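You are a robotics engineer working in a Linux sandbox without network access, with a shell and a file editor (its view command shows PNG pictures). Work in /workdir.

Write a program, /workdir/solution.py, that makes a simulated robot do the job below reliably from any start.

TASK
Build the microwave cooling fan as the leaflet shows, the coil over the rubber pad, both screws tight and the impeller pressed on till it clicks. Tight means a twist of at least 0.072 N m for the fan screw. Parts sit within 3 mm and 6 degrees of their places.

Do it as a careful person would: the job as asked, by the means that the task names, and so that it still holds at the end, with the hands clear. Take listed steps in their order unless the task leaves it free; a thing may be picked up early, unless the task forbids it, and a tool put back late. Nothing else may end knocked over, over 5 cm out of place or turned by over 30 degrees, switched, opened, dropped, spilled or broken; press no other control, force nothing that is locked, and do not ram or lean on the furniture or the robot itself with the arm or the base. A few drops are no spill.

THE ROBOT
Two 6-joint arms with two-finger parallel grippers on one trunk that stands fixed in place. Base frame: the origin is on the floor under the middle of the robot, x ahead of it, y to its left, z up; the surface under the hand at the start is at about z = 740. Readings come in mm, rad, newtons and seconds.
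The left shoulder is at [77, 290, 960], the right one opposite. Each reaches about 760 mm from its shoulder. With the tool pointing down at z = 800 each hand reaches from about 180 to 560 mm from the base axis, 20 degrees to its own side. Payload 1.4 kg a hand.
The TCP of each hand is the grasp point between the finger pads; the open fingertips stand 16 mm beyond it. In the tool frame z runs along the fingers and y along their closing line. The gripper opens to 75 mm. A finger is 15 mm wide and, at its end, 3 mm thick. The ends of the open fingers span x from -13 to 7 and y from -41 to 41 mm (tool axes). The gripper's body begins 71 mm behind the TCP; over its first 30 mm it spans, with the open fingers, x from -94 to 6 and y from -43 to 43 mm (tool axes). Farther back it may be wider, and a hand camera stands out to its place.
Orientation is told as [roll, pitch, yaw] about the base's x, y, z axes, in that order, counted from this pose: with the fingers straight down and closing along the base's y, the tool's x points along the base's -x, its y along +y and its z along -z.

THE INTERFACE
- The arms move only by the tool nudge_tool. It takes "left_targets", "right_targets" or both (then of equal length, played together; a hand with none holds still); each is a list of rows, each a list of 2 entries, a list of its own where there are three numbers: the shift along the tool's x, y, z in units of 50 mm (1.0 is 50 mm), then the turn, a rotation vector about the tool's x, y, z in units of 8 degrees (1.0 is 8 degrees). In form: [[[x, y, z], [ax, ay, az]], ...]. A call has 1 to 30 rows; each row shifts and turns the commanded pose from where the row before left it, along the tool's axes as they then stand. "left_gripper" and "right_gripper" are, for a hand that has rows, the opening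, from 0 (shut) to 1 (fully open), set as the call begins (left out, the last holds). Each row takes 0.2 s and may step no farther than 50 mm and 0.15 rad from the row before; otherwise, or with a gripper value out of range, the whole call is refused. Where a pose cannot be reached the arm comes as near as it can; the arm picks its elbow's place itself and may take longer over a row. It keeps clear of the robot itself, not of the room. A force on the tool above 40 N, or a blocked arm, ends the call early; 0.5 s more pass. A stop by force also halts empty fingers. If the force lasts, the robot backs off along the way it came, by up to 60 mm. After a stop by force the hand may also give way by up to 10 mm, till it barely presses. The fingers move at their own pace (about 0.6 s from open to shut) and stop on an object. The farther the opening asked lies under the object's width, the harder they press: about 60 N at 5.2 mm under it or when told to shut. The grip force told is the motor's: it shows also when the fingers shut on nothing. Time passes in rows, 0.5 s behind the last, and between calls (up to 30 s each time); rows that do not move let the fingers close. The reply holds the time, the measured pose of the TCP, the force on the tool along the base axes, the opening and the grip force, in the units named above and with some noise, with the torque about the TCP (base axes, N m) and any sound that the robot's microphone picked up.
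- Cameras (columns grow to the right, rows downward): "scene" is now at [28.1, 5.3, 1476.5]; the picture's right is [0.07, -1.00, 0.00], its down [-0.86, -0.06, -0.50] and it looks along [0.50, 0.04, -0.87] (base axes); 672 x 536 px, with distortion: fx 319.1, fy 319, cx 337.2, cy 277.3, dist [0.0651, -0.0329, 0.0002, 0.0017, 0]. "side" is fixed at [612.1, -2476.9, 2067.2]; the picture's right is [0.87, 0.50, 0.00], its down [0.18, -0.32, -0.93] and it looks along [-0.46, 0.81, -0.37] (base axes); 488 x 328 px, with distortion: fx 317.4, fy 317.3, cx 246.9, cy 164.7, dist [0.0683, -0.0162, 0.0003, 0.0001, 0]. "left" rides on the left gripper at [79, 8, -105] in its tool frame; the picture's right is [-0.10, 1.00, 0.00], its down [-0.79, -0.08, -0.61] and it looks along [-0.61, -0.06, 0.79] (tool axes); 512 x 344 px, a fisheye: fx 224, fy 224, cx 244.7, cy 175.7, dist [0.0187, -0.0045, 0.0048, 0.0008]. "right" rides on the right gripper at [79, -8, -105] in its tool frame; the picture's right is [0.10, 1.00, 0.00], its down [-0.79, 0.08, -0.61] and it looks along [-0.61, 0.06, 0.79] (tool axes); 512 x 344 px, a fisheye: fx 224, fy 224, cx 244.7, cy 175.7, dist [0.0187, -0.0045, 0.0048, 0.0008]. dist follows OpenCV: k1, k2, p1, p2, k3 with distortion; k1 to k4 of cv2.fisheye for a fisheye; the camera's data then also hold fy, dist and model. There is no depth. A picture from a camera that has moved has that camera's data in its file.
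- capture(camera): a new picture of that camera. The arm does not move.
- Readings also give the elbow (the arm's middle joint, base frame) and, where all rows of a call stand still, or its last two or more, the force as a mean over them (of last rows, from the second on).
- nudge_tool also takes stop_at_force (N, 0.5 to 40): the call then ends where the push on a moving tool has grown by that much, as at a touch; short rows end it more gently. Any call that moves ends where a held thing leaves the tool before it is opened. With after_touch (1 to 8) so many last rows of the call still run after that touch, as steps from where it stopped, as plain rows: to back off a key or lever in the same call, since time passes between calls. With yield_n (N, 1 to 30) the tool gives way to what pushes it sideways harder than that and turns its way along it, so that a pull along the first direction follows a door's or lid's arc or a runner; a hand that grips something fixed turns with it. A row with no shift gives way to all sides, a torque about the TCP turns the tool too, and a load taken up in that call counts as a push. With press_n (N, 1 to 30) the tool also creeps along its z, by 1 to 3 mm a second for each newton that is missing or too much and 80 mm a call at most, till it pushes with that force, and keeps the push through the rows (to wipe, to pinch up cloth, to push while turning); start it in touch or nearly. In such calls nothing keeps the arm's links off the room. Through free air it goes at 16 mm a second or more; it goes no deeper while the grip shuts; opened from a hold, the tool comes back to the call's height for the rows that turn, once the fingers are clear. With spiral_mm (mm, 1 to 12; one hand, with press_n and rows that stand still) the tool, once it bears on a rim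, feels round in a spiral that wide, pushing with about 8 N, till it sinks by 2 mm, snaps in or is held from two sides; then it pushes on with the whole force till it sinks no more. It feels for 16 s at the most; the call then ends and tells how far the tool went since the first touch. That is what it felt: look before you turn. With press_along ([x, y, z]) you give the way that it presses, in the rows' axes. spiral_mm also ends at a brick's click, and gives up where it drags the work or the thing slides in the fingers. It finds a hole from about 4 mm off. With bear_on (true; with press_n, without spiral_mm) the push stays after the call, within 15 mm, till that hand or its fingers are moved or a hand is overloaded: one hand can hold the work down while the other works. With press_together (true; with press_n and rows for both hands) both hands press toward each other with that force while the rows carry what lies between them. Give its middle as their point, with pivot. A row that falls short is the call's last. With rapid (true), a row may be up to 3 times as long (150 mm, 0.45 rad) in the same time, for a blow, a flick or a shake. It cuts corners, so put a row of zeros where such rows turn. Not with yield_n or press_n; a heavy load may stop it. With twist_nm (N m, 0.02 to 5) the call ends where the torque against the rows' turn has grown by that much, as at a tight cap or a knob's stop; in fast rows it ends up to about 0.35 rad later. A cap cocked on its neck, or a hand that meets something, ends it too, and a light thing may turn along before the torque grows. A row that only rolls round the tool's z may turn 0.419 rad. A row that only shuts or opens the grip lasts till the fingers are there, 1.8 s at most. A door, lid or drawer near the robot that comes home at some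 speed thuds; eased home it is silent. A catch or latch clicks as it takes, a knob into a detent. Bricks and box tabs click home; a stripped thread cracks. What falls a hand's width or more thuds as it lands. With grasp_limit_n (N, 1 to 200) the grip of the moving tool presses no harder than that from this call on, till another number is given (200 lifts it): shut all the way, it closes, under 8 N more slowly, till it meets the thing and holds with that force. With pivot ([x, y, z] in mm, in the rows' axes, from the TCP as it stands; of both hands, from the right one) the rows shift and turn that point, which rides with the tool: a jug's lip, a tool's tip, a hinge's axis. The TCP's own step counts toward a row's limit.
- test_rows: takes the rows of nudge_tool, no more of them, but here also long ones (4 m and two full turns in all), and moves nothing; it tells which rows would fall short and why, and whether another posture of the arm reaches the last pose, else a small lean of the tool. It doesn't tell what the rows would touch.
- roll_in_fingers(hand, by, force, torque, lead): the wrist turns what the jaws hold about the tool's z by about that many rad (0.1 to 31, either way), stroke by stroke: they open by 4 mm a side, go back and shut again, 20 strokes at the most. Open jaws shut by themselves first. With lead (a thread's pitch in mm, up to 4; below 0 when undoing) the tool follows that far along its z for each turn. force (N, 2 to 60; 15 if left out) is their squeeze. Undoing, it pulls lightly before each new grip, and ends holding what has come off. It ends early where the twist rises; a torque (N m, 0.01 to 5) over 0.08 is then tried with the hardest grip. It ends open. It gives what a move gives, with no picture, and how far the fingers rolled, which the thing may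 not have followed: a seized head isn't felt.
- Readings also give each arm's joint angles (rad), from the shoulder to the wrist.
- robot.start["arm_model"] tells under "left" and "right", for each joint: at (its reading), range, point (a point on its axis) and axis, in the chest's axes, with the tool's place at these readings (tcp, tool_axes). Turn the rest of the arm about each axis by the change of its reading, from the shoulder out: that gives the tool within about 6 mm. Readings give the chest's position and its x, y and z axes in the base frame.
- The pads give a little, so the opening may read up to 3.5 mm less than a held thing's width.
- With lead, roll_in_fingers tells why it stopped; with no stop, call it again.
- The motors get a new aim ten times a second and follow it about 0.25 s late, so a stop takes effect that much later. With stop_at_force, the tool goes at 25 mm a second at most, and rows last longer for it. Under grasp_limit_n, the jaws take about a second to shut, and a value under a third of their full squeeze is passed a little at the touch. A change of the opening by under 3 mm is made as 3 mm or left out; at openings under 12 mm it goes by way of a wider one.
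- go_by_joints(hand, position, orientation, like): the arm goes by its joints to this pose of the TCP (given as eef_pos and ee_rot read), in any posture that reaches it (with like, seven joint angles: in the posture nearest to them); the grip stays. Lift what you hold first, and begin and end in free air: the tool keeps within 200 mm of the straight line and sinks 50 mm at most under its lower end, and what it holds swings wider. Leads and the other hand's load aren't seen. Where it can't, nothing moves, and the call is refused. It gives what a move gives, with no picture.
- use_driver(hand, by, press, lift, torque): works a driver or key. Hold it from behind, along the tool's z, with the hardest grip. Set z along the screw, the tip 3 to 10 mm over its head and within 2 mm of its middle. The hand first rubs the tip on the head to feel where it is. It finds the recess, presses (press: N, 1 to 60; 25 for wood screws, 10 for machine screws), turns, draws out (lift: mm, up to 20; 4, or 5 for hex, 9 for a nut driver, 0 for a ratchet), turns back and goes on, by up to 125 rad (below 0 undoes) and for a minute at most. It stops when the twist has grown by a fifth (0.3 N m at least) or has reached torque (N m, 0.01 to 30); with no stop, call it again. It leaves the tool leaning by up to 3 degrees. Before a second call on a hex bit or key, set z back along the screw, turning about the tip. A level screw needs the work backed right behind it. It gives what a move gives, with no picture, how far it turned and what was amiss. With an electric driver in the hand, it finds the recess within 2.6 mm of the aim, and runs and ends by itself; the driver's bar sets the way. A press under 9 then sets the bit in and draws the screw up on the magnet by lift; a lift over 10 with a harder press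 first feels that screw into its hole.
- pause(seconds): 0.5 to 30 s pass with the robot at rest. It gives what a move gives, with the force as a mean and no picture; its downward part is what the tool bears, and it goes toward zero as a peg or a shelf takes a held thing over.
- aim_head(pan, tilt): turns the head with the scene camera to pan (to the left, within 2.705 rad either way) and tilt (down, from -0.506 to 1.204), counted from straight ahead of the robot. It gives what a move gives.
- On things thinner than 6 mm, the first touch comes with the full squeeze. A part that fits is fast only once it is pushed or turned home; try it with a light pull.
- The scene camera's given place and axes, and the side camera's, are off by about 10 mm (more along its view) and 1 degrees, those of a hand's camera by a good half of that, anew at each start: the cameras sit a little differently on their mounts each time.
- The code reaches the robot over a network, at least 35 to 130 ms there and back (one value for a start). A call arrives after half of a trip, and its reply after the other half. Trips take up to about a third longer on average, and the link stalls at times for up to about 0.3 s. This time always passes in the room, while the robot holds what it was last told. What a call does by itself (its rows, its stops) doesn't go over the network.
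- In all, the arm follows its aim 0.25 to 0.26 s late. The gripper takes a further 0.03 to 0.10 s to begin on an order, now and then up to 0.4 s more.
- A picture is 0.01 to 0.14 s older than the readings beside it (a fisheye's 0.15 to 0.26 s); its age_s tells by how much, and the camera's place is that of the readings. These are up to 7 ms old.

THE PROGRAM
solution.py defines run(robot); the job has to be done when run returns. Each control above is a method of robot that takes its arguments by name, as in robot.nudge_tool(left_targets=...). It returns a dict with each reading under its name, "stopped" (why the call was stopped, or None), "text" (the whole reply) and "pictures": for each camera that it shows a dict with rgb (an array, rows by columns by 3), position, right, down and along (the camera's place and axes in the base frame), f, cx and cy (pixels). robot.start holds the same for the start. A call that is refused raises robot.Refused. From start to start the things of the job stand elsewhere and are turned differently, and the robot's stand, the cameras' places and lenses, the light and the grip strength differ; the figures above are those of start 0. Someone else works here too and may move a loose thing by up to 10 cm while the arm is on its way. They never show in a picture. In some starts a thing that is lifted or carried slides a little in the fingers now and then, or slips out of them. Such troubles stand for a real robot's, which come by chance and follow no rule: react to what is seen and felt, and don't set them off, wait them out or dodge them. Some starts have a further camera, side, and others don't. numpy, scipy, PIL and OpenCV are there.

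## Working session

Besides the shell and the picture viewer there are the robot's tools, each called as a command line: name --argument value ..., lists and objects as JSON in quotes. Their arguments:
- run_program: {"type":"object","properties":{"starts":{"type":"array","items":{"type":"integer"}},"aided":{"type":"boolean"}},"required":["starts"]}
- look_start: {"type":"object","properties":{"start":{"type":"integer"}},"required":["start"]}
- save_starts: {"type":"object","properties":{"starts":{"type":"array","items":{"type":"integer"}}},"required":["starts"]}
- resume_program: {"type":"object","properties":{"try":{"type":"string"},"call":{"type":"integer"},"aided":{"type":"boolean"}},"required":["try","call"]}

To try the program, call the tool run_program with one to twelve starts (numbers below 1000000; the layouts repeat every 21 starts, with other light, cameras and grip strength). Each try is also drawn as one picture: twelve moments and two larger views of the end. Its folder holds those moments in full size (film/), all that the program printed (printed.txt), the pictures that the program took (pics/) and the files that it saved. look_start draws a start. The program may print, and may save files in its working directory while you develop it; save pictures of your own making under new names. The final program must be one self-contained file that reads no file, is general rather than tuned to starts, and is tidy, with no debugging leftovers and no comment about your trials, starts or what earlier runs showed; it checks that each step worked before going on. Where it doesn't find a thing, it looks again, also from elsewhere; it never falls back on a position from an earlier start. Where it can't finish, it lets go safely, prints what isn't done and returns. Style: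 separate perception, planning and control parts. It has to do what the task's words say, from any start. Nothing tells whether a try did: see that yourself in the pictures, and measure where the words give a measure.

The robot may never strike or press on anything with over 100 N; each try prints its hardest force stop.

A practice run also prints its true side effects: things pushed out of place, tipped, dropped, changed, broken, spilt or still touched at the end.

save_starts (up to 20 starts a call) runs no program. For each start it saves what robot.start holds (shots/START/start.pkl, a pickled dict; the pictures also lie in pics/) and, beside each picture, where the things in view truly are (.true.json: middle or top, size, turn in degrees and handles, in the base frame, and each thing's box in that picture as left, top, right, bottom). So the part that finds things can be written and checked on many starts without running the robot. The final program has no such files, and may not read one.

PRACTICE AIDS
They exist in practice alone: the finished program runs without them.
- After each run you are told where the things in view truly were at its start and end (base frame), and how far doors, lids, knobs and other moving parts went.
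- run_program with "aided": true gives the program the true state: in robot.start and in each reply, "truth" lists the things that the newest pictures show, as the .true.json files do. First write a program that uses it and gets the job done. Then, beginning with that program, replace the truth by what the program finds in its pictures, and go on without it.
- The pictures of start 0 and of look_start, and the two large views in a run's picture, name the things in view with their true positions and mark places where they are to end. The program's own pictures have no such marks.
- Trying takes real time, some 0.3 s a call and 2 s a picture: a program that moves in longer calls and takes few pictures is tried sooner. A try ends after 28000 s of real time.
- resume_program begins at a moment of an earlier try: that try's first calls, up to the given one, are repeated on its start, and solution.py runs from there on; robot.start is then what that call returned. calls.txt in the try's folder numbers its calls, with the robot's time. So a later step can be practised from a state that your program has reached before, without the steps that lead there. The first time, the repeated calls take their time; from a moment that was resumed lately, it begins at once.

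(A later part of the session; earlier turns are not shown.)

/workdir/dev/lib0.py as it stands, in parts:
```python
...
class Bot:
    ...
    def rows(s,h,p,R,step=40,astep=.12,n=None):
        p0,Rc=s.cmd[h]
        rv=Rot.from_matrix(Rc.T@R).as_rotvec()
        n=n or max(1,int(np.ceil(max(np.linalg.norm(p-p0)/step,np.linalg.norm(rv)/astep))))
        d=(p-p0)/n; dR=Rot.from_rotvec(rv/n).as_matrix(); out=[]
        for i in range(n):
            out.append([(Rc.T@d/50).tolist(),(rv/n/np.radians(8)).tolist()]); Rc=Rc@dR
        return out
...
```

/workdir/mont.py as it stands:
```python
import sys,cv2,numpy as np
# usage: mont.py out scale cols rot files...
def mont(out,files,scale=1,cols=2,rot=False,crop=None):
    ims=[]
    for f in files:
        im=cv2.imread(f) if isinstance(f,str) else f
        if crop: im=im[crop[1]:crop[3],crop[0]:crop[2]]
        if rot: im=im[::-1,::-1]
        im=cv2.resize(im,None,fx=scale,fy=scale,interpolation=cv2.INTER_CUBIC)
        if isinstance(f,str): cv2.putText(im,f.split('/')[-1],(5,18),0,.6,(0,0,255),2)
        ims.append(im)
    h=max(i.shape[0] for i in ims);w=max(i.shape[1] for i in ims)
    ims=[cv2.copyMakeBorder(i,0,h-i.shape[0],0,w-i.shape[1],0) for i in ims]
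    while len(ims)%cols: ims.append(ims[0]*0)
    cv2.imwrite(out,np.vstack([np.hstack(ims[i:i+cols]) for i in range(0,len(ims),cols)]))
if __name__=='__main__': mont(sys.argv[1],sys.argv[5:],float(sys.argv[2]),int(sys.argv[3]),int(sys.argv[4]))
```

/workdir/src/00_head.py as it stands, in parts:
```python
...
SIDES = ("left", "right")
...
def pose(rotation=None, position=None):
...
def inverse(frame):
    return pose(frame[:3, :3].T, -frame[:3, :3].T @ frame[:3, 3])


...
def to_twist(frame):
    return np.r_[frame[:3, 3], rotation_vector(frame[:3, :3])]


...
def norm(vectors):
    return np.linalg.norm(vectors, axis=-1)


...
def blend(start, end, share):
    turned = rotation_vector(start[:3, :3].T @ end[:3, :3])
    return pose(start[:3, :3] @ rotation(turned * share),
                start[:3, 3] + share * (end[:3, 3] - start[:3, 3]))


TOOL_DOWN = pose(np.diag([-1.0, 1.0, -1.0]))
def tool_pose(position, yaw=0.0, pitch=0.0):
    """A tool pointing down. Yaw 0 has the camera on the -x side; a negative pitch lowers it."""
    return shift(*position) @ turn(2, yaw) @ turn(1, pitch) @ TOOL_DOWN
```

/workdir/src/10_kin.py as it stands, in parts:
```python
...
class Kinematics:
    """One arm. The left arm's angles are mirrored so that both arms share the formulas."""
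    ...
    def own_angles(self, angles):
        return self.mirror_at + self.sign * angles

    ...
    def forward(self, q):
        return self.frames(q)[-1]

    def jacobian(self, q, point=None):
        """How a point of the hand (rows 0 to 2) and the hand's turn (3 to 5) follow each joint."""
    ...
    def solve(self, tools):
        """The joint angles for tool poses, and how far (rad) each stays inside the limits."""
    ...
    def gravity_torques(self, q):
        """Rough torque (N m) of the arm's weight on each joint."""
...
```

View /workdir/v/a.png

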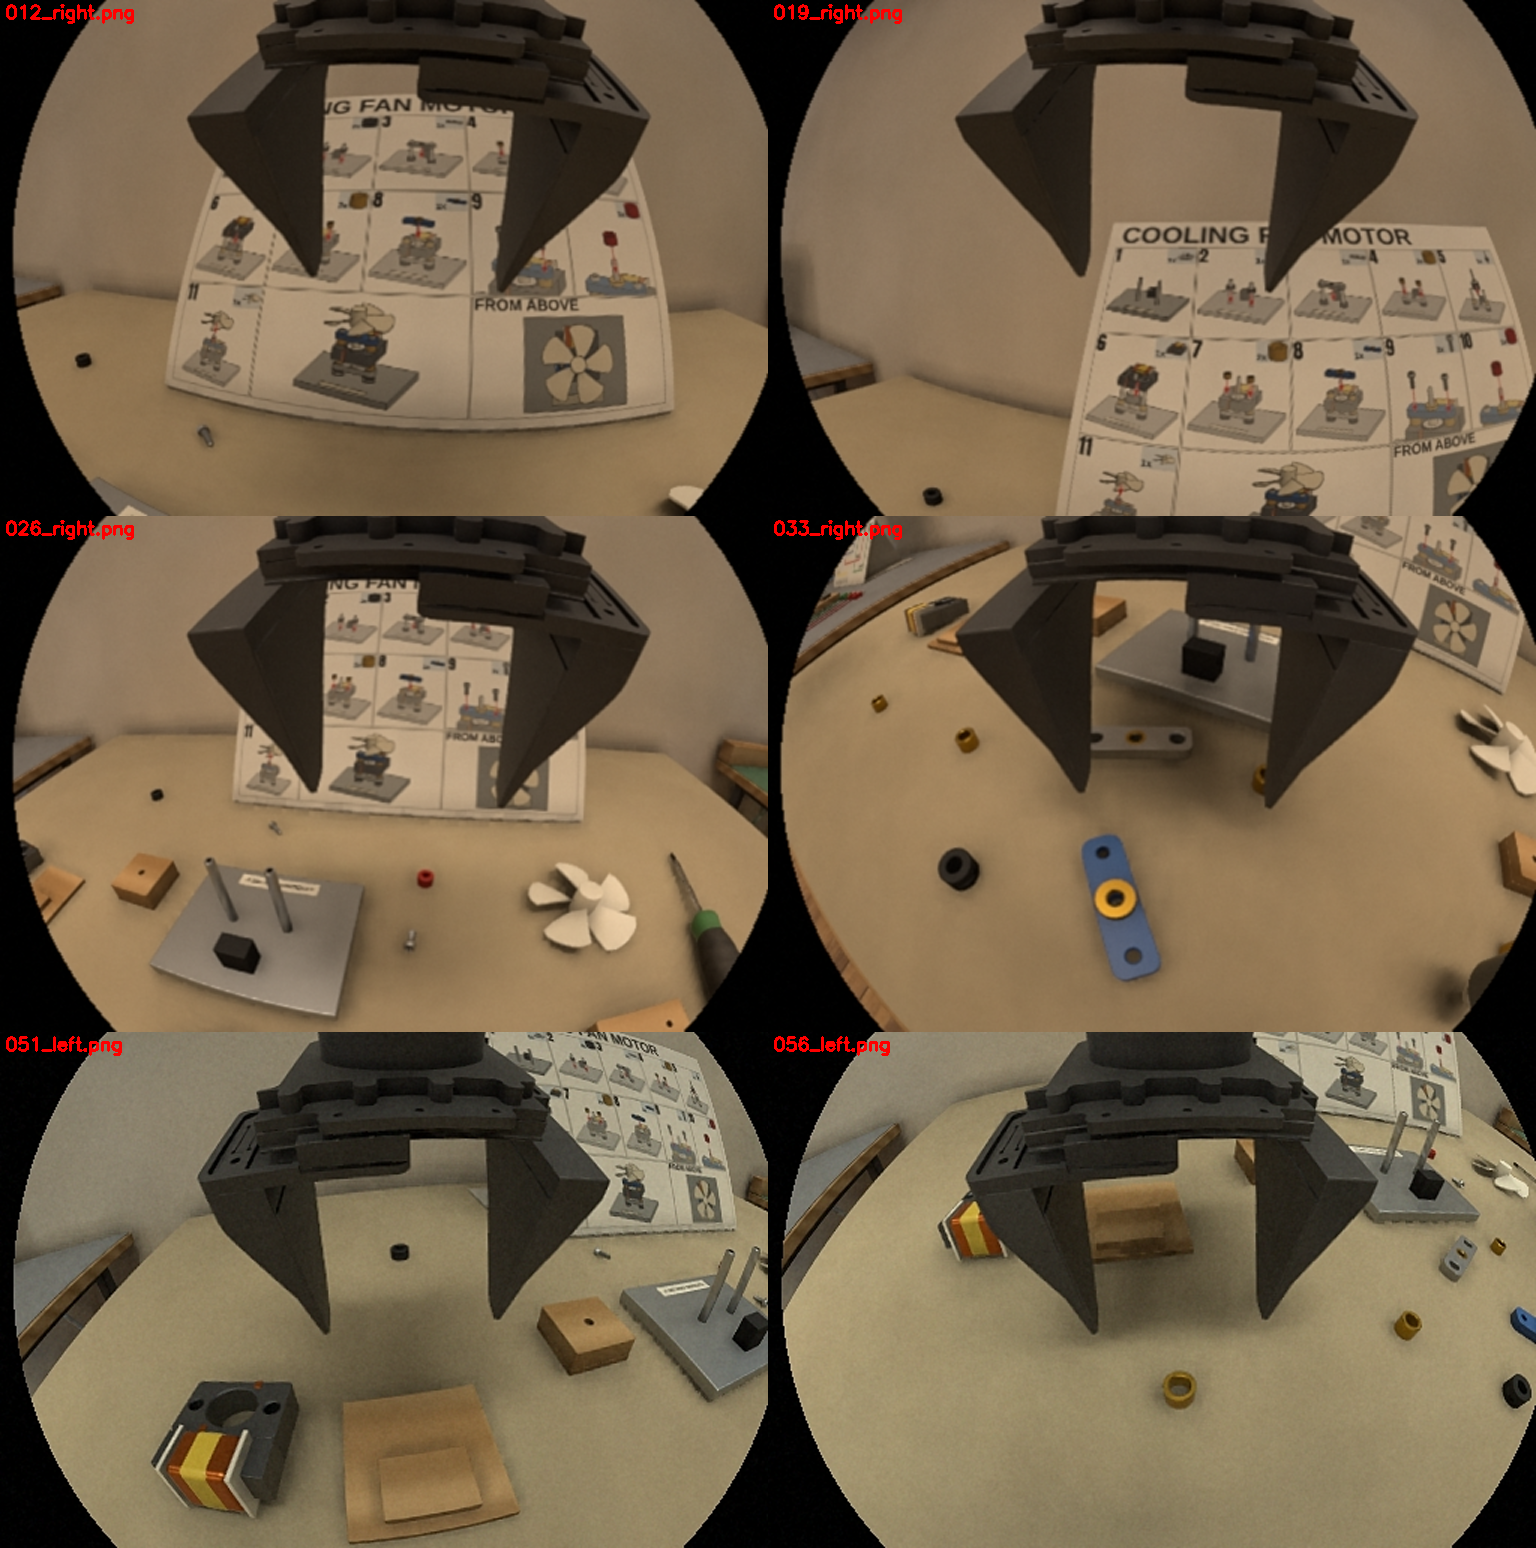

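```bash
cd /workdir && cat > t.py <<'EOF'
import pickle,glob
for f in('00_head','10_kin'): exec(open(f'src/{f}.py').read())
np.set_printoptions(precision=1,suppress=True,linewidth=170)
for run in sorted(glob.glob('runs/006*')):
    s=int(run.split('start')[1]); st=pickle.load(open(f'shots/{s}/start.pkl','rb')); log=pickle.load(open(run+'/log.pkl','rb'))
    for h in SIDES:
        K=Kinematics(h,st); rows=[]; prev=None
        for r in log:
            if r['name']!='nudge_tool': continue
            if 'reach' in r['reply']['text']: break
            p,R=r['cmd'][h]; qc=K.solve(pose(R,p))[0]
            M=pose(Rotation.from_euler('xyz',r['reply'][h+'_ee_rot']).as_matrix(),r['reply'][h+'_eef_pos'])@TOOL_DOWN
            q=K.solve(M)[0]
            if prev is not None and h+'_targets' in r['args']:
                F=np.r_[r['reply'][h+'_ft_force'],np.array(r['reply'][h+'_moment'])*1e3]
                rows.append((qc-q,q-prev,K.gravity_torques(q),K.jacobian(q).T@F/1e3))
            prev=q
        A=np.array(rows); print(run,h,len(A))
        if len(A)<8: continue
        for j in range(6):
            ok=np.abs(A[:,1,j])>.03; e=A[ok,0,j]*1e3; sg=np.sign(A[ok,1,j]); g=A[ok,2,j]
            X=np.c_[np.ones(len(e)),g,sg,sg*np.abs(g)]; c=np.linalg.solve(X.T@X+np.diag([1e-3,1e-2,1e-3,1e-2]),X.T@e)
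            X2=np.c_[np.ones(len(A)),A[:,0,j],A[:,2,j]]; k=np.linalg.solve(X2.T@X2+np.diag([1e-6,1e-9,1e-2]),X2.T@A[:,3,j])
            print('  j',j+1,c,'res',np.std(e-X@c).round(1),'g',g.min().round(1),g.max().round(1),' tau fit',np.round(k,2).tolist(),np.std(A[:,3,j]-X2@k).round(2))
EOF
python t.py
python - <<'EOF'
import pickle,numpy as np
np.set_printoptions(precision=1,suppress=True,linewidth=170)
o=pickle.load(open('/workdir/runs/007_start0/out.pkl','rb'))
for tag,seq,m,j,t in o[27:54]: print(tag,seq[-1][0],m['right'])
EOF
```

```text
runs/006_start0 left 0
runs/006_start0 right 87
  j 1 [-1.4  0.   4.5  0. ] res 2.4 g 0.0 0.0  tau fit [-0.04, -39.24, 0.0] 0.32
  j 2 [26.2 -2.1 55.7 -2.7] res 17.6 g 7.0 13.2  tau fit [0.86, 21.07, -0.07] 0.71
  j 3 [ -34.9    3.8 -299.5   57.4] res 19.9 g 5.1 5.8  tau fit [-6.55, -65.63, 1.05] 0.79
  j 4 [-1.4 23.5  7.6 29.6] res 15.4 g 0.2 0.8  tau fit [0.37, 39.51, -1.22] 0.93
  j 5 [  1.9 -11.4  16.2  -3.2] res 2.0 g -0.2 0.2  tau fit [0.03, -2.2, -0.18] 0.12
  j 6 [  0.7 -60.   15.1 -16.6] res 6.3 g -0.0 0.0  tau fit [0.01, -4.4, -0.69] 0.09
runs/006_start1 left 0
runs/006_start1 right 87
  j 1 [0.9 0.  4.6 0. ] res 3.7 g 0.0 0.0  tau fit [-0.03, -15.71, 0.0] 0.29
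  j 2 [28.5 -3.6 25.9 -0.1] res 19.5 g 8.3 12.7  tau fit [0.26, 20.16, -0.0] 0.68
  j 3 [ 45.6  -7.8 -35.5   8.7] res 15.0 g 5.1 5.6  tau fit [-13.66, -79.27, 2.59] 0.73
  j 4 [-8.4 18.7 10.9 20.1] res 9.5 g 0.0 0.7  tau fit [-0.08, 58.75, 1.0] 0.82
  j 5 [  1.4  -6.1  19.3 -14.1] res 2.3 g -0.3 0.2  tau fit [0.04, -0.7, 0.14] 0.1
  j 6 [-2.6  8.  16.5 -5.2] res 3.0 g -0.0 0.0  tau fit [-0.01, -3.86, -0.62] 0.1
runs/006_start11 left 87
  j 1 [-0.1  0.   4.1  0. ] res 5.2 g 0.0 0.0  tau fit [0.05, -29.53, 0.0] 0.24
  j 2 [-3.5  1.  21.3 -0.3] res 9.4 g 4.1 10.9  tau fit [0.24, 20.73, -0.0] 0.63
  j 3 [-58.6  10.   -5.5   4. ] res 9.3 g 4.6 5.6  tau fit [-3.89, -80.63, 0.72] 0.52
  j 4 [  9.8 -10.7  13.2   3.6] res 13.6 g -0.2 0.7  tau fit [-0.03, 42.75, 0.12] 0.69
  j 5 [-1.   3.8 20.3  1. ] res 3.0 g -0.2 0.2  tau fit [0.0, -1.13, -0.15] 0.12
  j 6 [ -1.9 -28.8  18.2 -13.5] res 3.2 g -0.0 0.0  tau fit [-0.0, -4.39, -1.03] 0.07
runs/006_start11 right 0
runs/006_start13 left 87
  j 1 [-0.8  0.   6.3  0. ] res 2.7 g 0.0 0.0  tau fit [-0.03, -34.76, 0.0] 0.28
  j 2 [15.9 -2.3 12.9  1.4] res 7.3 g 6.2 11.7  tau fit [-0.62, 18.72, 0.08] 0.58
  j 3 [-3.4  0.9 48.6 -6.5] res 9.5 g 4.8 5.7  tau fit [-2.79, -82.24, 0.6] 0.61
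  j 4 [  2.9 -23.8  12.8  -7.1] res 14.7 g -0.2 0.8  tau fit [0.29, 49.78, 0.28] 0.71
  j 5 [ 2.7 -5.1 19.1  4.7] res 3.6 g -0.2 0.2  tau fit [0.0, -3.1, -0.31] 0.13
  j 6 [ -1.2 -11.1  16.3   4.5] res 2.8 g -0.0 0.0  tau fit [0.02, -3.75, -1.57] 0.08
runs/006_start13 right 0
pre -30.0 [-27.1   1.3  17.1  -8.5 -11.2 -10.1]
down -32.0 [-28.3   1.6  17.6 -12.8 -15.5 -14.3]
down -34.0 [-29.    1.7  17.1 -12.3 -15.5 -17.1]
down -36.0 [-29.1   0.1  19.1 -14.8 -15.7 -17.1]
down -38.0 [-34.1  -2.2  22.6 -16.3 -22.7 -22.2]
down -40.0 [-34.2  -6.   28.3 -20.  -22.9 -23.3]
down -42.0 [-34.4  -7.1  29.7 -22.3 -23.1 -24.4]
down -44.0 [-36.6 -15.5  39.4 -30.5 -23.8 -28.6]
down -46.0 [-37.  -17.3  41.3 -33.6 -24.1 -28. ]
down -48.0 [-41.  -18.3  42.3 -34.5 -33.3 -32.1]
down -50.0 [-41.9 -17.7  41.3 -34.  -34.3 -35. ]
down -52.0 [-42.2 -17.6  41.3 -33.9 -34.3 -35.2]
down -54.0 [-43.6 -19.6  44.  -36.6 -34.6 -38.6]
down -56.0 [-44.9 -19.8  44.2 -36.6 -34.6 -39.9]
down -58.0 [-45.1 -29.7  50.7 -44.8 -38.  -42.1]
down -60.0 [-47.9 -29.5  50.1 -44.  -40.1 -45. ]
down -62.0 [-49.1 -28.8  49.4 -44.  -40.1 -46.2]
down -64.0 [-56.  -31.5  52.4 -47.  -48.7 -52.1]
down -66.0 [-56.3 -31.8  52.9 -47.1 -48.7 -52.4]
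down -68.0 [-58.9 -33.2  55.  -47.7 -48.8 -55. ]
down -70.0 [-61.5 -42.   66.  -55.2 -53.6 -59.6]
down -72.0 [-62.9 -44.1  68.5 -57.5 -53.9 -61. ]
down -74.0 [-63.  -44.1  68.6 -57.6 -53.9 -60.1]
down -76.0 [-63.3 -44.4  69.1 -57.7 -53.9 -60.4]
down -78.0 [-66.4 -47.8  71.  -64.9 -56.2 -62.4]
down -80.0 [-67.9 -48.4  72.  -67.  -57.6 -66. ]
pre -25.10526022874802 [-25.6 -44.2  67.  -62.5 -47.  -44.6]
```

```bash
cd /workdir && cat > dev/x0.py <<'EOF'
# experiment helpers
import pickle, time
np.set_printoptions(precision=2,suppress=True,linewidth=170)
def read_pose(r,h): return pose(Rotation.from_euler('xyz',r[h+'_ee_rot']).as_matrix(),r[h+'_eef_pos'])@TOOL_DOWN
def rpy(M): return Rotation.from_matrix((M@TOOL_DOWN)[:3,:3]).as_euler('xyz').tolist()
class Bot:
    def __init__(s,robot):
        s.r=robot; s.last=robot.start; s.log=[]; s.K={h:Kinematics(h,robot.start) for h in SIDES}
        s.cmd={h:s.pose(h) for h in SIDES}
    def pose(s,h): return read_pose(s.last,h)
    def q(s,h): return s.K[h].solve(s.pose(h))[0]
    def call(s,name,**k):
        r=getattr(s.r,name)(**k)
        s.log.append(dict(name=name,args=k,reply={a:b for a,b in r.items() if a!='pictures'},cmd=dict(s.cmd)))
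        if 'left_eef_pos' in r: s.last=r
        return r
    def rows(s,h,poses):
        out=[]
        for M in poses:
            d=to_twist(inverse(s.cmd[h])@M); out.append([(d[:3]/50).tolist(),(d[3:]/np.radians(8)).tolist()]); s.cmd[h]=M
        return out
    def line(s,h,M,step=40,astep=.12):
        d=to_twist(inverse(s.cmd[h])@M); n=max(1,int(np.ceil(max(norm(d[:3])/step,norm(d[3:])/astep))))
        return [blend(s.cmd[h],M,(i+1)/n) for i in range(n)]
    def move(s,h,M,grip=None,still=0,step=40,astep=.12,**k):
        rows=s.rows(h,s.line(h,M,step,astep)+[M]*still)
        if grip is not None: k[h+'_gripper']=grip
        for i in range(0,len(rows),30): r=s.call('nudge_tool',**{h+'_targets':rows[i:i+30]},**k)
        if r['stopped'] or 'reach' in r['text']: print('!!',r['stopped'],r['text'][:300])
        return r
    def sync(s,h,M):
        s.cmd[h]=M; return s.call('go_by_joints',hand=h,position=M[:3,3].tolist(),orientation=rpy(M))
    def shot(s,cam):
        r=s.call('capture',camera=cam); s.log[-1]['pic']=dict(r['pictures'][cam]); return r
    def save(s,n='log.pkl'): pickle.dump(s.log,open(n,'wb'))
EOF
cat > dev/e2.py <<'EOF'
def run(robot):
    b=Bot(robot); rng=np.random.default_rng(int(robot.start['left_eef_pos'][0]*10))
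    try:
        r=b.sync('right',tool_pose([400,-200,920],0.)); print(r['text'])
        r=b.sync('left',tool_pose([400,250,920],0.))
        # friction identification
        for it in range(45):
            k={}; P={}
            for h in SIDES:
                K=b.K[h]; q0=K.solve(b.cmd[h])[0]
                while True:
                    if it%3==0:
                        a=rng.uniform(-.25,.5)*(1 if h=='left' else -1); rr=rng.uniform(280,620)
                        M=tool_pose([60+rr*np.cos(a),K.root[1]+rr*np.sin(a),rng.uniform(880,960)],a+rng.uniform(-.7,.7),rng.uniform(-.7,.1)); q,m=K.solve(M)
                        if m>.15 and M[0,3]<600: break
                    else:
                        q=q0+rng.choice([-1,1],6)*np.array([.025,.07,.06,.06,.05,.05])*(.9+.2*rng.random(6)); M=K.forward(q)
                        if K.solve(M)[1]>.06 and M[2,3]>850: break
                P[h]=(q0,q)
            n=max(2,int(np.ceil(max(np.abs(q-q0).max() for q0,q in P.values())/.06)))
            n=min(n,29)
            for h,(q0,q) in P.items(): k[h+'_targets']=b.rows(h,[b.K[h].forward(q0+(q-q0)*min(1,(i+1)/n)) for i in range(n+1)])
            r=b.call('nudge_tool',**k)
            if r['stopped'] or 'reach' in r['text']: print(it,r['text'][:200])
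        b.move('right',tool_pose([350,-250,920],0.)); b.move('left',tool_pose([350,250,920],0.))
        for h in SIDES:
            for g in(1,.6,.3,.15,0):
                b.move(h,b.cmd[h],grip=g,still=4); b.shot(h); print(h,g,b.last[h+'_gripper_width'],b.last[h+'_gripper_force'])
        b.move('left',tool_pose([330,75,935],-1.45,-.8),grip=1)
        for yaw,g in((0,0),(0,1),(1.5,1),(1.5,0),(2.3,0)):
            b.move('right',tool_pose([330,-40,860],yaw),grip=g,still=3); b.shot('left'); b.shot('right')
    finally: b.save()
EOF
cat src/00_head.py src/10_kin.py dev/x0.py dev/e2.py > solution.py
```

```text
(no output)
```

run_program --starts '[1,11]' --aided true

```text
start 1: the program ran to its end; ended at 140 s after 85 calls; force stops 0; side effects: none; picture: runs/008_start1/film.png
truly, at the start (base frame, mm): fan base middle [462.0, -37.0, 776.0], turned -91.0 degrees; rubber grommet middle [271.0, -81.0, 745.0], turned -16.0 degrees; brass spacer middle [360.0, -179.0, 745.0], turned -62.0 degrees; brass spacer middle [370.0, 218.0, 745.0], turned 91.0 degrees; rubber grommet middle [249.0, -10.0, 745.0], turned -174.0 degrees; brass spacer middle [370.0, 108.0, 745.0], turned 52.0 degrees; brass spacer middle [272.0, 249.0, 745.0], turned 45.0 degrees; flat bearing bridge middle [350.0, 290.0, 744.0], turned -164.0 degrees; fan rotor middle [305.0, 163.0, 781.0], turned 53.0 degrees; fan stator middle [338.0, -3.0, 754.0], turned 166.0 degrees; blue bearing bridge middle [231.0, 125.0, 746.0], turned -88.0 degrees; thrust collar middle [333.0, -88.0, 745.0], turned -10.0 degrees; fan impeller middle [523.0, -188.0, 753.0], turned 81.0 degrees; fan screw middle [369.0, -134.0, 744.0], turned -176.0 degrees; fan screw middle [428.0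, -185.0, 744.0], turned 96.0 degrees; stator rest middle [446.0, 260.0, 745.0], turned -90.0 degrees
truly, at the end (base frame, mm): fan base middle [462.0, -37.0, 776.0], turned -91.0 degrees; rubber grommet middle [271.0, -81.0, 745.0], turned -16.0 degrees; brass spacer middle [360.0, -179.0, 745.0], turned -62.0 degrees; brass spacer middle [370.0, 218.0, 745.0], turned 91.0 degrees; rubber grommet middle [249.0, -10.0, 745.0], turned -174.0 degrees; brass spacer middle [370.0, 108.0, 745.0], turned 52.0 degrees; brass spacer middle [272.0, 249.0, 745.0], turned 45.0 degrees; flat bearing bridge middle [350.0, 290.0, 744.0], turned -164.0 degrees; fan rotor middle [305.0, 163.0, 781.0], turned 53.0 degrees; fan stator middle [338.0, -3.0, 754.0], turned 166.0 degrees; blue bearing bridge middle [231.0, 125.0, 746.0], turned -88.0 degrees; thrust collar middle [333.0, -88.0, 745.0], turned -10.0 degrees; fan impeller middle [523.0, -188.0, 753.0], turned 81.0 degrees; fan screw middle [369.0, -134.0, 744.0], turned -176.0 degrees; fan screw middle [428.0, -185.0, 744.0], turned 96.0 degrees; fan screw block middle [392.0, -250.0, 748.0], turned -90.0 degrees
t: 1.3
left_eef_pos: [304.2, 134.0, 967.5]
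left_ee_rot: [-0.026, -0.011, -0.016]
left_ft_force: [0.4, 0.8, 0.2]
left_moment: [0.05, 0.0, -0.03]
left_gripper_width: 75.1
left_gripper_force: 0.1
left_joint angles: [0.515, 0.211, 0.0, 1.639, 1.269, 1.553, 0.499]
left_elbow: [125.9, 263.1, 1218.1]
right_eef_pos: [390.8, -201.4, 921.9]
right_ee_rot: [-0.005, 0.016, 0.058]
right_ft_force: [-4.8, 0.2, -1.7]
right_moment: [-0.03, 0.1, 0.06]
right_gripper_width: 75.1
right_gripper_force: 0.1
right_joint angles: [0.264, 0.48, 0.0, 1.461, 1.218, 1.573, 0.206]
right_elbow: [196.9, -263.2, 1194.0]
chest position: [-0.1, -0.0, 959.9]
chest axes: [[1.0, 0.0001, 0.0], [-0.0001, 1.0, 0.0001], [0.0, -0.0001, 1.0]]
head pan, tilt: [0.002, 1.105]
left 1 75.1 0.0
left 0.6 45.1 0.2
left 0.3 23.0 0.1
left 0.15 11.1 0.0
left 0 0.0 44.7
right 1 75.1 0.1
right 0.6 45.1 0.0
right 0.3 23.0 0.1
right 0.15 11.1 0.0
right 0 0.0 44.8
!! None t: 136.0
left_eef_pos: [330.3, 79.3, 931.8]
left_ee_rot: [-0.024, -0.775, -1.406]
left_ft_force: [2.2, -0.4, 0.4]
left_moment: [0.07, 0.09, 0.08]
left_gripper_width: 74.8
left_gripper_force: 0.0
left_joint angles: [0.482, -0.009, 0.0, 2.135, 0.503, 0.96, -0.77]
left_elbow: [76.1, 292.1, 1224.1]
righ
!! None t: 139.3
left_eef_pos: [330.1, 79.4, 931.7]
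left_ee_rot: [-0.024, -0.775, -1.406]
left_ft_force: [2.0, -0.8, 0.8]
left_moment: [0.1, 0.07, 0.09]
left_gripper_width: 74.8
left_gripper_force: 0.2
left_joint angles: [0.482, -0.009, 0.0, 2.135, 0.503, 0.96, -0.771]
left_elbow: [76.1, 292.1, 1224.1]
righ

start 11: the program ran to its end; ended at 127 s after 85 calls; force stops 0; side effects: none; picture: runs/008_start11/film.png
truly, at the start (base frame, mm): fan base middle [341.0, 111.0, 776.0], turned 6.0 degrees; rubber grommet middle [514.0, 247.0, 745.0], turned -45.0 degrees; brass spacer middle [266.0, -97.0, 745.0], turned 13.0 degrees; brass spacer middle [462.0, 84.0, 745.0], turned 152.0 degrees; rubber grommet middle [377.0, 3.0, 745.0], turned -102.0 degrees; brass spacer middle [534.0, 127.0, 745.0], turned 6.0 degrees; brass spacer middle [194.0, 207.0, 745.0], turned -71.0 degrees; flat bearing bridge middle [332.0, 247.0, 744.0], turned -139.0 degrees; fan rotor middle [214.0, 311.0, 781.0], turned 121.0 degrees; fan stator middle [325.0, 467.0, 754.0], turned -12.0 degrees; blue bearing bridge middle [539.0, 66.0, 746.0], turned -31.0 degrees; thrust collar middle [208.0, 19.0, 745.0], turned 150.0 degrees; fan impeller middle [494.0, -123.0, 753.0], turned -87.0 degrees; fan screw middle [265.0, -38.0, 744.0], turned 50.0 degrees; stator rest middle [396.0, 360.0, 745.0], turned -90.0 degrees; fan screw block middle [342.0, -150.0, 748.0], turned -90.0 degrees
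truly, at the end (base frame, mm): fan base middle [341.0, 111.0, 776.0], turned 6.0 degrees; brass spacer middle [266.0, -97.0, 745.0], turned 13.0 degrees; brass spacer middle [462.0, 84.0, 745.0], turned 152.0 degrees; rubber grommet middle [377.0, 3.0, 745.0], turned -102.0 degrees; brass spacer middle [534.0, 127.0, 745.0], turned 6.0 degrees; brass spacer middle [194.0, 207.0, 745.0], turned -71.0 degrees; flat bearing bridge middle [332.0, 247.0, 744.0], turned -139.0 degrees; fan rotor middle [214.0, 311.0, 781.0], turned 121.0 degrees; fan stator middle [325.0, 467.0, 754.0], turned -12.0 degrees; blue bearing bridge middle [539.0, 66.0, 746.0], turned -31.0 degrees; thrust collar middle [208.0, 19.0, 745.0], turned 150.0 degrees; fan impeller middle [494.0, -123.0, 753.0], turned -87.0 degrees; fan screw middle [464.0, 121.0, 744.0], turned -10.0 degrees; fan screw middle [265.0, -38.0, 744.0], turned 50.0 degrees; fan screw block middle [342.0, -150.0, 748.0], turned -90.0 degrees; green screwdriver middle [309.0, -280.0, 755.0], turned -10.0 degrees
t: 1.2
left_eef_pos: [291.5, 273.1, 964.5]
left_ee_rot: [0.018, -0.014, -0.01]
left_ft_force: [-1.0, 0.7, -0.6]
left_moment: [-0.02, -0.01, -0.02]
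left_gripper_width: 74.9
left_gripper_force: 0.1
left_joint angles: [0.11, 0.007, 0.0, 1.878, 1.244, 1.59, 0.099]
left_elbow: [82.0, 298.1, 1224.2]
right_eef_pos: [400.4, -202.0, 929.4]
right_ee_rot: [0.009, -0.01, -0.054]
right_ft_force: [-0.1, 0.2, 2.0]
right_moment: [-0.01, 0.08, -0.04]
right_gripper_width: 74.9
right_gripper_force: 0.1
right_joint angles: [0.241, 0.482, 0.0, 1.424, 1.223, 1.566, 0.295]
right_elbow: [197.8, -265.9, 1194.1]
chest position: [0.1, 0.0, 960.0]
chest axes: [[1.0, -0.0001, 0.0], [0.0001, 1.0, 0.0], [0.0, 0.0, 1.0]]
head pan, tilt: [0.41, 1.08]
left 1 74.9 0.0
left 0.6 44.8 0.0
left 0.3 23.2 0.0
left 0.15 11.0 0.0
left 0 0.0 38.7
right 1 74.9 0.0
right 0.6 44.8 0.0
right 0.3 23.2 0.0
right 0.15 11.0 0.1
right 0 0.0 39.4
!! None t: 124.2
left_eef_pos: [331.9, 79.7, 933.0]
left_ee_rot: [-0.017, -0.777, -1.41]
left_ft_force: [3.6, 0.2, 0.7]
left_moment: [0.09, 0.09, 0.09]
left_gripper_width: 74.9
left_gripper_force: 0.0
left_joint angles: [0.478, -0.009, 0.0, 2.131, 0.503, 0.96, -0.773]
left_elbow: [76.1, 292.0, 1223.9]
right
!! None t: 127.2
left_eef_pos: [331.6, 79.7, 932.9]
left_ee_rot: [-0.017, -0.777, -1.41]
left_ft_force: [3.0, -0.9, 1.4]
left_moment: [0.11, 0.05, 0.07]
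left_gripper_width: 74.9
left_gripper_force: 0.0
left_joint angles: [0.48, -0.009, 0.0, 2.131, 0.503, 0.96, -0.773]
left_elbow: [76.1, 292.0, 1223.9]
right
```

```bash
cd /workdir && ls runs/008_start1/pics | grep png | tr '\n' ' '; P=runs/008_start1/pics; python mont.py v/a.png 1.3 3 1 $(ls $P/*_left.png | tail -5) $(ls $P/*_right.png | tail -1); cat > t.py <<'EOF'
import pickle,glob
for f in('src/00_head','src/10_kin','dev/x0'): exec(open(f'{f}.py').read())
np.set_printoptions(precision=1,suppress=True,linewidth=170)
for run in sorted(glob.glob('runs/008*')):
    s=int(run.split('start')[1]); st=pickle.load(open(f'shots/{s}/start.pkl','rb')); log=pickle.load(open(run+'/log.pkl','rb'))
    print([r['reply']['text'][-400:] for r in log if 'reach' in r['reply']['text']][:1])
    for h in SIDES:
        K=Kinematics(h,st); rows=[]; prev=None
        for r in log[1:47]:
            qc=K.solve(r['cmd'][h])[0]; q=K.solve(read_pose(r['reply'],h))[0]
            if prev is not None:
                F=np.r_[r['reply'][h+'_ft_force'],np.array(r['reply'][h+'_moment'])*1e3]
                rows.append((qc-q,q-prev,K.gravity_torques(q),K.jacobian(q).T@F/1e3))
            prev=q
        A=np.array(rows); print(run,h,len(A))
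        for j in range(6):
            ok=np.abs(A[:,1,j])>.01; e=A[ok,0,j]*1e3; sg=np.sign(A[ok,1,j]); g=A[ok,2,j]; g0=g.mean(); g=g-g0
            X=np.c_[np.ones(len(e)),g,sg,sg*g]; c=np.linalg.solve(X.T@X+np.diag([1e-3,1e-2,1e-3,1e-2]),X.T@e)
            X2=np.c_[np.ones(len(A)),A[:,0,j],A[:,2,j]]; k=np.linalg.solve(X2.T@X2+np.diag([1e-6,1e-9,1e-2]),X2.T@A[:,3,j])
            print('  j',j+1,c,'res',np.std(e-X@c).round(1),'g',g0.round(1),g.std().round(1),' tau fit',np.round(k,2).tolist(),np.std(A[:,3,j]-X2@k).round(2))
EOF
python t.py
```

```text
000_left.png 000_right.png 000_scene.png 000_side.png 067_left.png 069_left.png 072_left.png 074_left.png 076_left.png 078_right.png 081_right.png 083_right.png 085_right.png 088_right.png 091_left.png 092_right.png 095_left.png 096_right.png 098_left.png 099_right.png 101_left.png 102_right.png 104_left.png 105_right.png [", 0.0, 1.477, 1.031, 1.58, 0.145]\nright_elbow: [186.0, -182.9, 1176.0]\nright hand out of reach, approached as far as the arm can: row 6 (row 6: the arm would meet the other arm; short by 0.0 mm and 0.052 rad)\nright joints allow a turn about the tool's z of: [1.92, 0.0]\nchest position: [-0.1, -0.0, 959.9]\nchest axes: [[1.0, 0.0, 0.0], [0.0, 1.0, 0.0], [0.0, 0.0, 1.0]]\nhead pan, tilt: [0.002, 1.105]"]
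runs/008_start1 left 45
  j 1 [-0.7  0.   6.6  0. ] res 3.4 g 0.0 0.0  tau fit [0.03, -19.02, 0.0] 0.22
  j 2 [-3.3  0.4 26.4  0.9] res 5.0 g 8.3 2.0  tau fit [0.04, 4.8, 0.03] 0.74
  j 3 [-5.  -4.2 18.1 -3.5] res 8.7 g 5.4 0.3  tau fit [2.46, -68.52, -0.48] 0.76
  j 4 [ 0.5  0.4 21.5  1.1] res 8.2 g 0.5 0.3  tau fit [-0.13, 6.69, 0.63] 1.18
  j 5 [ 0.4 -8.  17.8  8.6] res 3.0 g -0.0 0.1  tau fit [-0.04, -1.84, -0.05] 0.11
  j 6 [-1.  -3.8 16.2 -9.8] res 3.2 g 0.0 0.0  tau fit [-0.0, -2.71, 0.35] 0.1
runs/008_start1 right 45
  j 1 [0.6 0.  7.2 0. ] res 3.4 g 0.0 0.0  tau fit [0.02, -28.75, 0.0] 0.3
  j 2 [-5.8 -1.2 24.9  1.9] res 6.8 g 8.1 3.2  tau fit [0.1, 9.06, 0.01] 0.74
  j 3 [ 2.1  0.  17.1  1.4] res 10.5 g 5.6 0.3  tau fit [-1.73, -55.7, 0.35] 0.96
  j 4 [-3.6  0.  20.2  0.3] res 6.2 g 0.6 0.4  tau fit [-0.18, 8.89, 0.67] 1.18
  j 5 [ 0.4 -4.3 17.1 -0.4] res 2.3 g -0.0 0.1  tau fit [-0.01, -0.58, 0.42] 0.16
  j 6 [  0.7  -9.   15.8 -13.6] res 3.3 g 0.0 0.0  tau fit [-0.01, -2.7, 0.06] 0.09
["0.618, 0.0, 1.473, 1.03, 1.557, 0.12]\nright_elbow: [186.9, -182.9, 1175.0]\nright hand out of reach, approached as far as the arm can: row 7 (row 7: the arm would meet the other arm; short by 0.0 mm and 0.122 rad)\nright joints allow a turn about the tool's z of: [1.92, 0.0]\nchest position: [0.1, 0.0, 960.0]\nchest axes: [[1.0, 0.0, 0.0], [0.0, 1.0, 0.0], [0.0, 0.0, 1.0]]\nhead pan, tilt: [0.41, 1.08]"]
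runs/008_start11 left 45
  j 1 [-1.6  0.   6.1  0. ] res 2.7 g 0.0 0.0  tau fit [-0.06, -21.48, 0.0] 0.23
  j 2 [-4.7 -1.2 22.4  1.6] res 4.6 g 8.8 2.2  tau fit [-0.69, -1.27, 0.11] 0.77
  j 3 [-1.9  5.  17.5  1. ] res 7.8 g 5.6 0.3  tau fit [-1.19, -56.59, 0.21] 0.92
  j 4 [-0.7  1.4 23.7 -3.8] res 5.1 g 0.6 0.2  tau fit [-0.01, 4.54, 0.12] 1.01
  j 5 [-0.2 -8.7 19.7  4.1] res 2.9 g 0.0 0.1  tau fit [0.01, -1.34, -0.04] 0.1
  j 6 [-1.6 -3.7 18.1 -2.6] res 3.3 g -0.0 0.0  tau fit [0.0, -3.85, 0.14] 0.07
runs/008_start11 right 45
  j 1 [-1.7  0.   7.4  0. ] res 2.1 g 0.0 0.0  tau fit [-0.0, -25.64, 0.0] 0.19
  j 2 [-1.9 -0.6 24.3  1.8] res 3.3 g 7.8 2.0  tau fit [-0.05, 8.54, 0.03] 0.54
  j 3 [-5.1  2.9 17.1  2.7] res 5.9 g 5.5 0.3  tau fit [-2.59, -70.43, 0.4] 0.58
  j 4 [ 1.8 -2.8 18.8  2.3] res 3.6 g 0.6 0.3  tau fit [-0.42, 13.09, 0.7] 0.96
  j 5 [-0.6 -5.  18.1  3.9] res 2.3 g 0.0 0.1  tau fit [-0.04, -3.27, -0.3] 0.12
  j 6 [-0.3 -5.9 14.1  4.1] res 2.6 g 0.0 0.0  tau fit [0.0, -3.69, -0.18] 0.08
```

View /workdir/v/a.png

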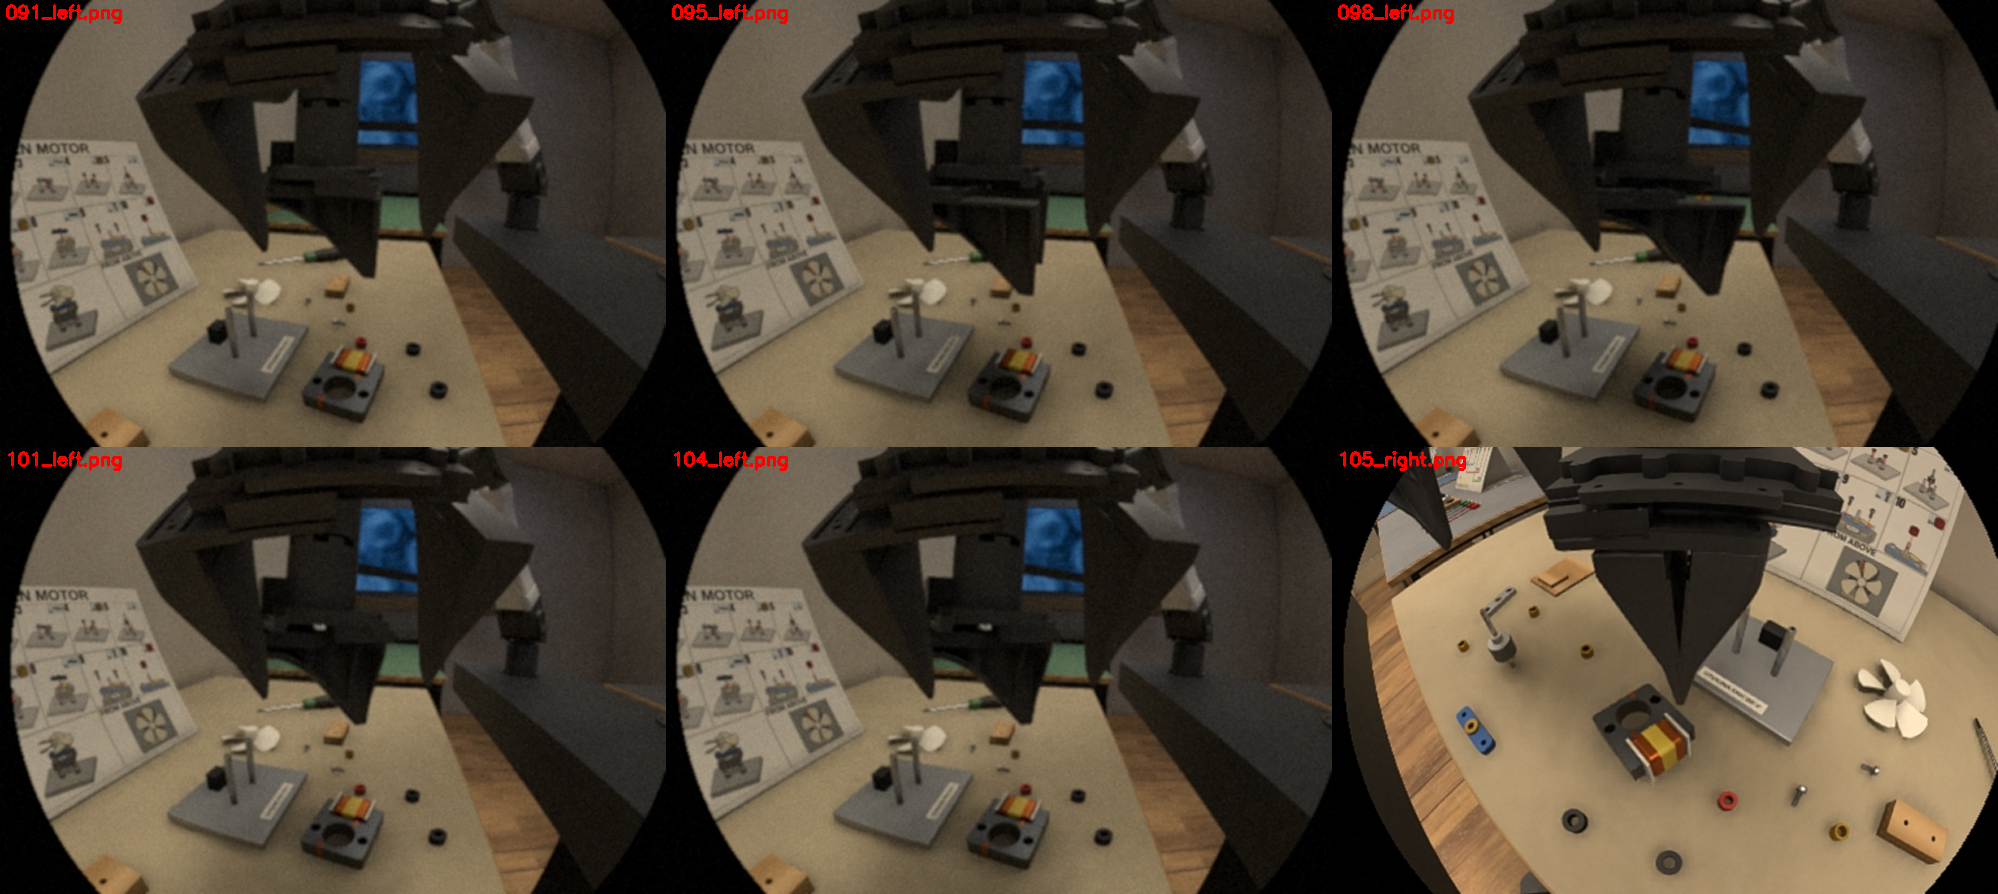

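```bash
cd /workdir && cat > t.py <<'EOF'
import pickle,glob
for f in('src/00_head','src/10_kin','dev/x0'): exec(open(f'{f}.py').read())
from mont import mont
np.set_printoptions(precision=0,suppress=True,linewidth=170)
run='runs/008_start1'; st=pickle.load(open(f'shots/1/start.pkl','rb')); log=pickle.load(open(run+'/log.pkl','rb'))
h='right'; K=Kinematics(h,st); prev=None
for r in log[1:32]:
    qc=K.solve(r['cmd'][h])[0]; q=K.solve(read_pose(r['reply'],h))[0]
    qj=K.own_angles(np.array(r['reply'][h+'_joint angles'])[K.REAL_JOINTS])
    if prev is not None: print(((q-prev)*1e3),(qc-q)*1e3,(qj-q)*1e3,np.round(K.gravity_torques(q)[1:4],1).tolist())
    prev=q
ims=[]
for run in('runs/008_start1','runs/008_start11'):
    log=pickle.load(open(run+'/log.pkl','rb')); P=[r for r in log if 'pic' in r]
    for r in (P[10],P[12],P[14]):
        im=r['pic']['rgb'][::-1,::-1,::-1][60:240,170:350]; ims.append((255*(im/255.)**.5).astype(np.uint8))
mont('v/a.png',ims,3,3)
EOF
python t.py
```

```text
[-144. -520.  549. -517.  142.   29.] [ -6. -24.  17. -26.  20.  12.] [-1. -2.  1. -2. -1. -1.] [5.4, 5.8, 0.7]
[-21.  30.  63. -67. -10.  48.] [-12.  16.  16. -24. -18.  16.] [-0. -2.  1. -1.  0.  0.] [5.6, 5.7, 0.7]
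[-35. -36.  58.  16.   9. -23.] [ -5. -21.  15.  21.  20. -13.] [ 1.  1. -1.  2.  1.  1.] [5.2, 5.6, 0.6]
[ 167. -183.  258. -275.   25.  -39.] [ 14. -23.  24. -29.  17. -14.] [ 1. -1.  1. -2.  2.  0.] [3.8, 5.7, 0.9]
[-11.  40. -23. -63. -20.  15.] [ -2.  11. -16. -25. -13.  18.] [-1.  1. -0. -0. -1.  1.] [4.2, 5.8, 1.0]
[ 16. -47. -55. -68.  21. -13.] [  9. -15. -20. -20.  17. -16.] [ 0. -1.  1.  0. -1. -0.] [4.2, 6.2, 1.2]
[-498.  736. -643.   21. -251. -362.] [ -5.  32. -25.  18. -19. -17.] [ 1.  0. -0.  1.  1. -0.] [10.0, 5.9, 1.1]
[-18.  -6. -79.  60.  18.  17.] [-13. -34. -12.  18.  12.  11.] [-0.  1. -1.  2. -0.  1.] [10.1, 6.0, 1.1]
[  8.   7. -59. -11.  47. -18.] [  4.  24. -12. -26.  14. -18.] [-0. -1. -1. -0.  1.  1.] [10.3, 6.2, 1.2]
[ 496.  288. -609.  604.   12.  107.] [ 3. 16.  9.  7. 16. 18.] [-0. -1.  1. -1.  1.  1.] [11.9, 5.9, 0.8]
[ 23.  63. -34. -29. -19.  50.] [  6.  26. -22. -21. -18.  16.] [-0. -0.  0.  0. -1. -1.] [12.3, 5.9, 0.8]
[-12.  -5.  20. -50.  23. -12.] [ -8. -39.  21. -27.  14. -17.] [-0.  0. -2.  3. -0. -1.] [12.3, 6.0, 0.9]
[ -88. -253.  564.  -40. -148. -489.] [ -8. -41.  25. -20. -20. -18.] [-0. -0. -1.  1. -0. -1.] [10.1, 5.4, 0.4]
[  9. -78. -27. -54.  10.  18.] [  9. -32.  -6. -23.  20.  12.] [-0.  0. -2.  1. -0. -0.] [9.9, 5.7, 0.7]
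[-12.  26.  15.  31.  43.  37.] [-2.  8. 38.  8. 22. 24.] [-1.  2. -1.  1.  0.  1.] [10.0, 5.6, 0.6]
[ 145. -250.  340.  268.   74.  -89.] [ 10. -33.  22.  14.  17. -17.] [ 0. -2.  1. -2. -0.  0.] [7.3, 4.9, -0.0]
[ -6. -84. -22.  65.  45. -53.] [ -7. -25. -12.  13.  21. -13.] [-1. -0.  1. -2. -0. -1.] [6.8, 5.1, 0.0]
[-26. -84. -59. -20.  55. -48.] [ -8. -16.  -8. -32.  17. -16.] [ 1. -1. -1.  0.  0. -0.] [6.5, 5.4, 0.3]
[-621. -107.  341. -617.  -78.  542.] [ -7. -25.  16. -20. -19.  15.] [-0. -1. -0.  1. -2. -1.] [6.0, 5.9, 0.9]
[  8.  26. -24.  13.   9.  44.] [ 12.  21. -24.  23.  20.  19.] [ 1. -1.  0. -1. -0. -1.] [6.2, 5.8, 0.9]
[ 26.  67. -58. -23.  43. -16.] [ 10.  19. -25. -15.  23. -13.] [ 1. -0. -1.  2.  0. -1.] [6.8, 5.8, 0.9]
[ 123.  634. -917.  738.   -1.  423.] [  8.  28. -25.  22.   4.  17.] [-1.  0.  2. -1. -1. -0.] [11.1, 5.3, 0.2]
[ -7.  73. -54. -22. -25.  48.] [ -9.  31. -26. -19. -17.  16.] [ 1. -2.  2. -2. -0.  1.] [11.5, 5.3, 0.2]
[-29.  -7.  16. -57. -53. -12.] [ -6. -29.  14. -21. -17. -17.] [ 0.  2. -2.  3.  1.  1.] [11.5, 5.4, 0.3]
[-233.    7. -199.  171.    6. -466.] [ -7.  27. -22.  27.  14. -12.] [-1.  2. -1. -1. -0. -1.] [11.5, 5.3, 0.3]
[  9.  88. -68. -21. -16.  18.] [  9.  15. -15. -11. -17.  15.] [-0. -2.  4. -3. -0. -0.] [12.0, 5.4, 0.3]
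[ 22.  78. -92. -35. -51.  42.] [ 14.   8.  15. -42. -13.  21.] [ 1.  0.  0. -2.  1. -0.] [12.5, 5.4, 0.4]
[ 391. -338.  482.  -76.  -38. -549.] [  5. -37.  16. -20. -16. -15.] [ 1.  0.  1. -1. -1. -1.] [10.5, 5.4, 0.3]
[ 33. -68. -60. -51.  22.  34.] [ -2. -40.  14. -30.  15.   6.] [ 0.  1. -2.  1. -0.  1.] [10.3, 5.6, 0.6]
[-20.   5.  45. -58.  42.  44.] [ -7.  18.  28. -29.  17.  15.] [ 2.  1. -0. -0.  1.  1.] [10.4, 5.7, 0.6]
```

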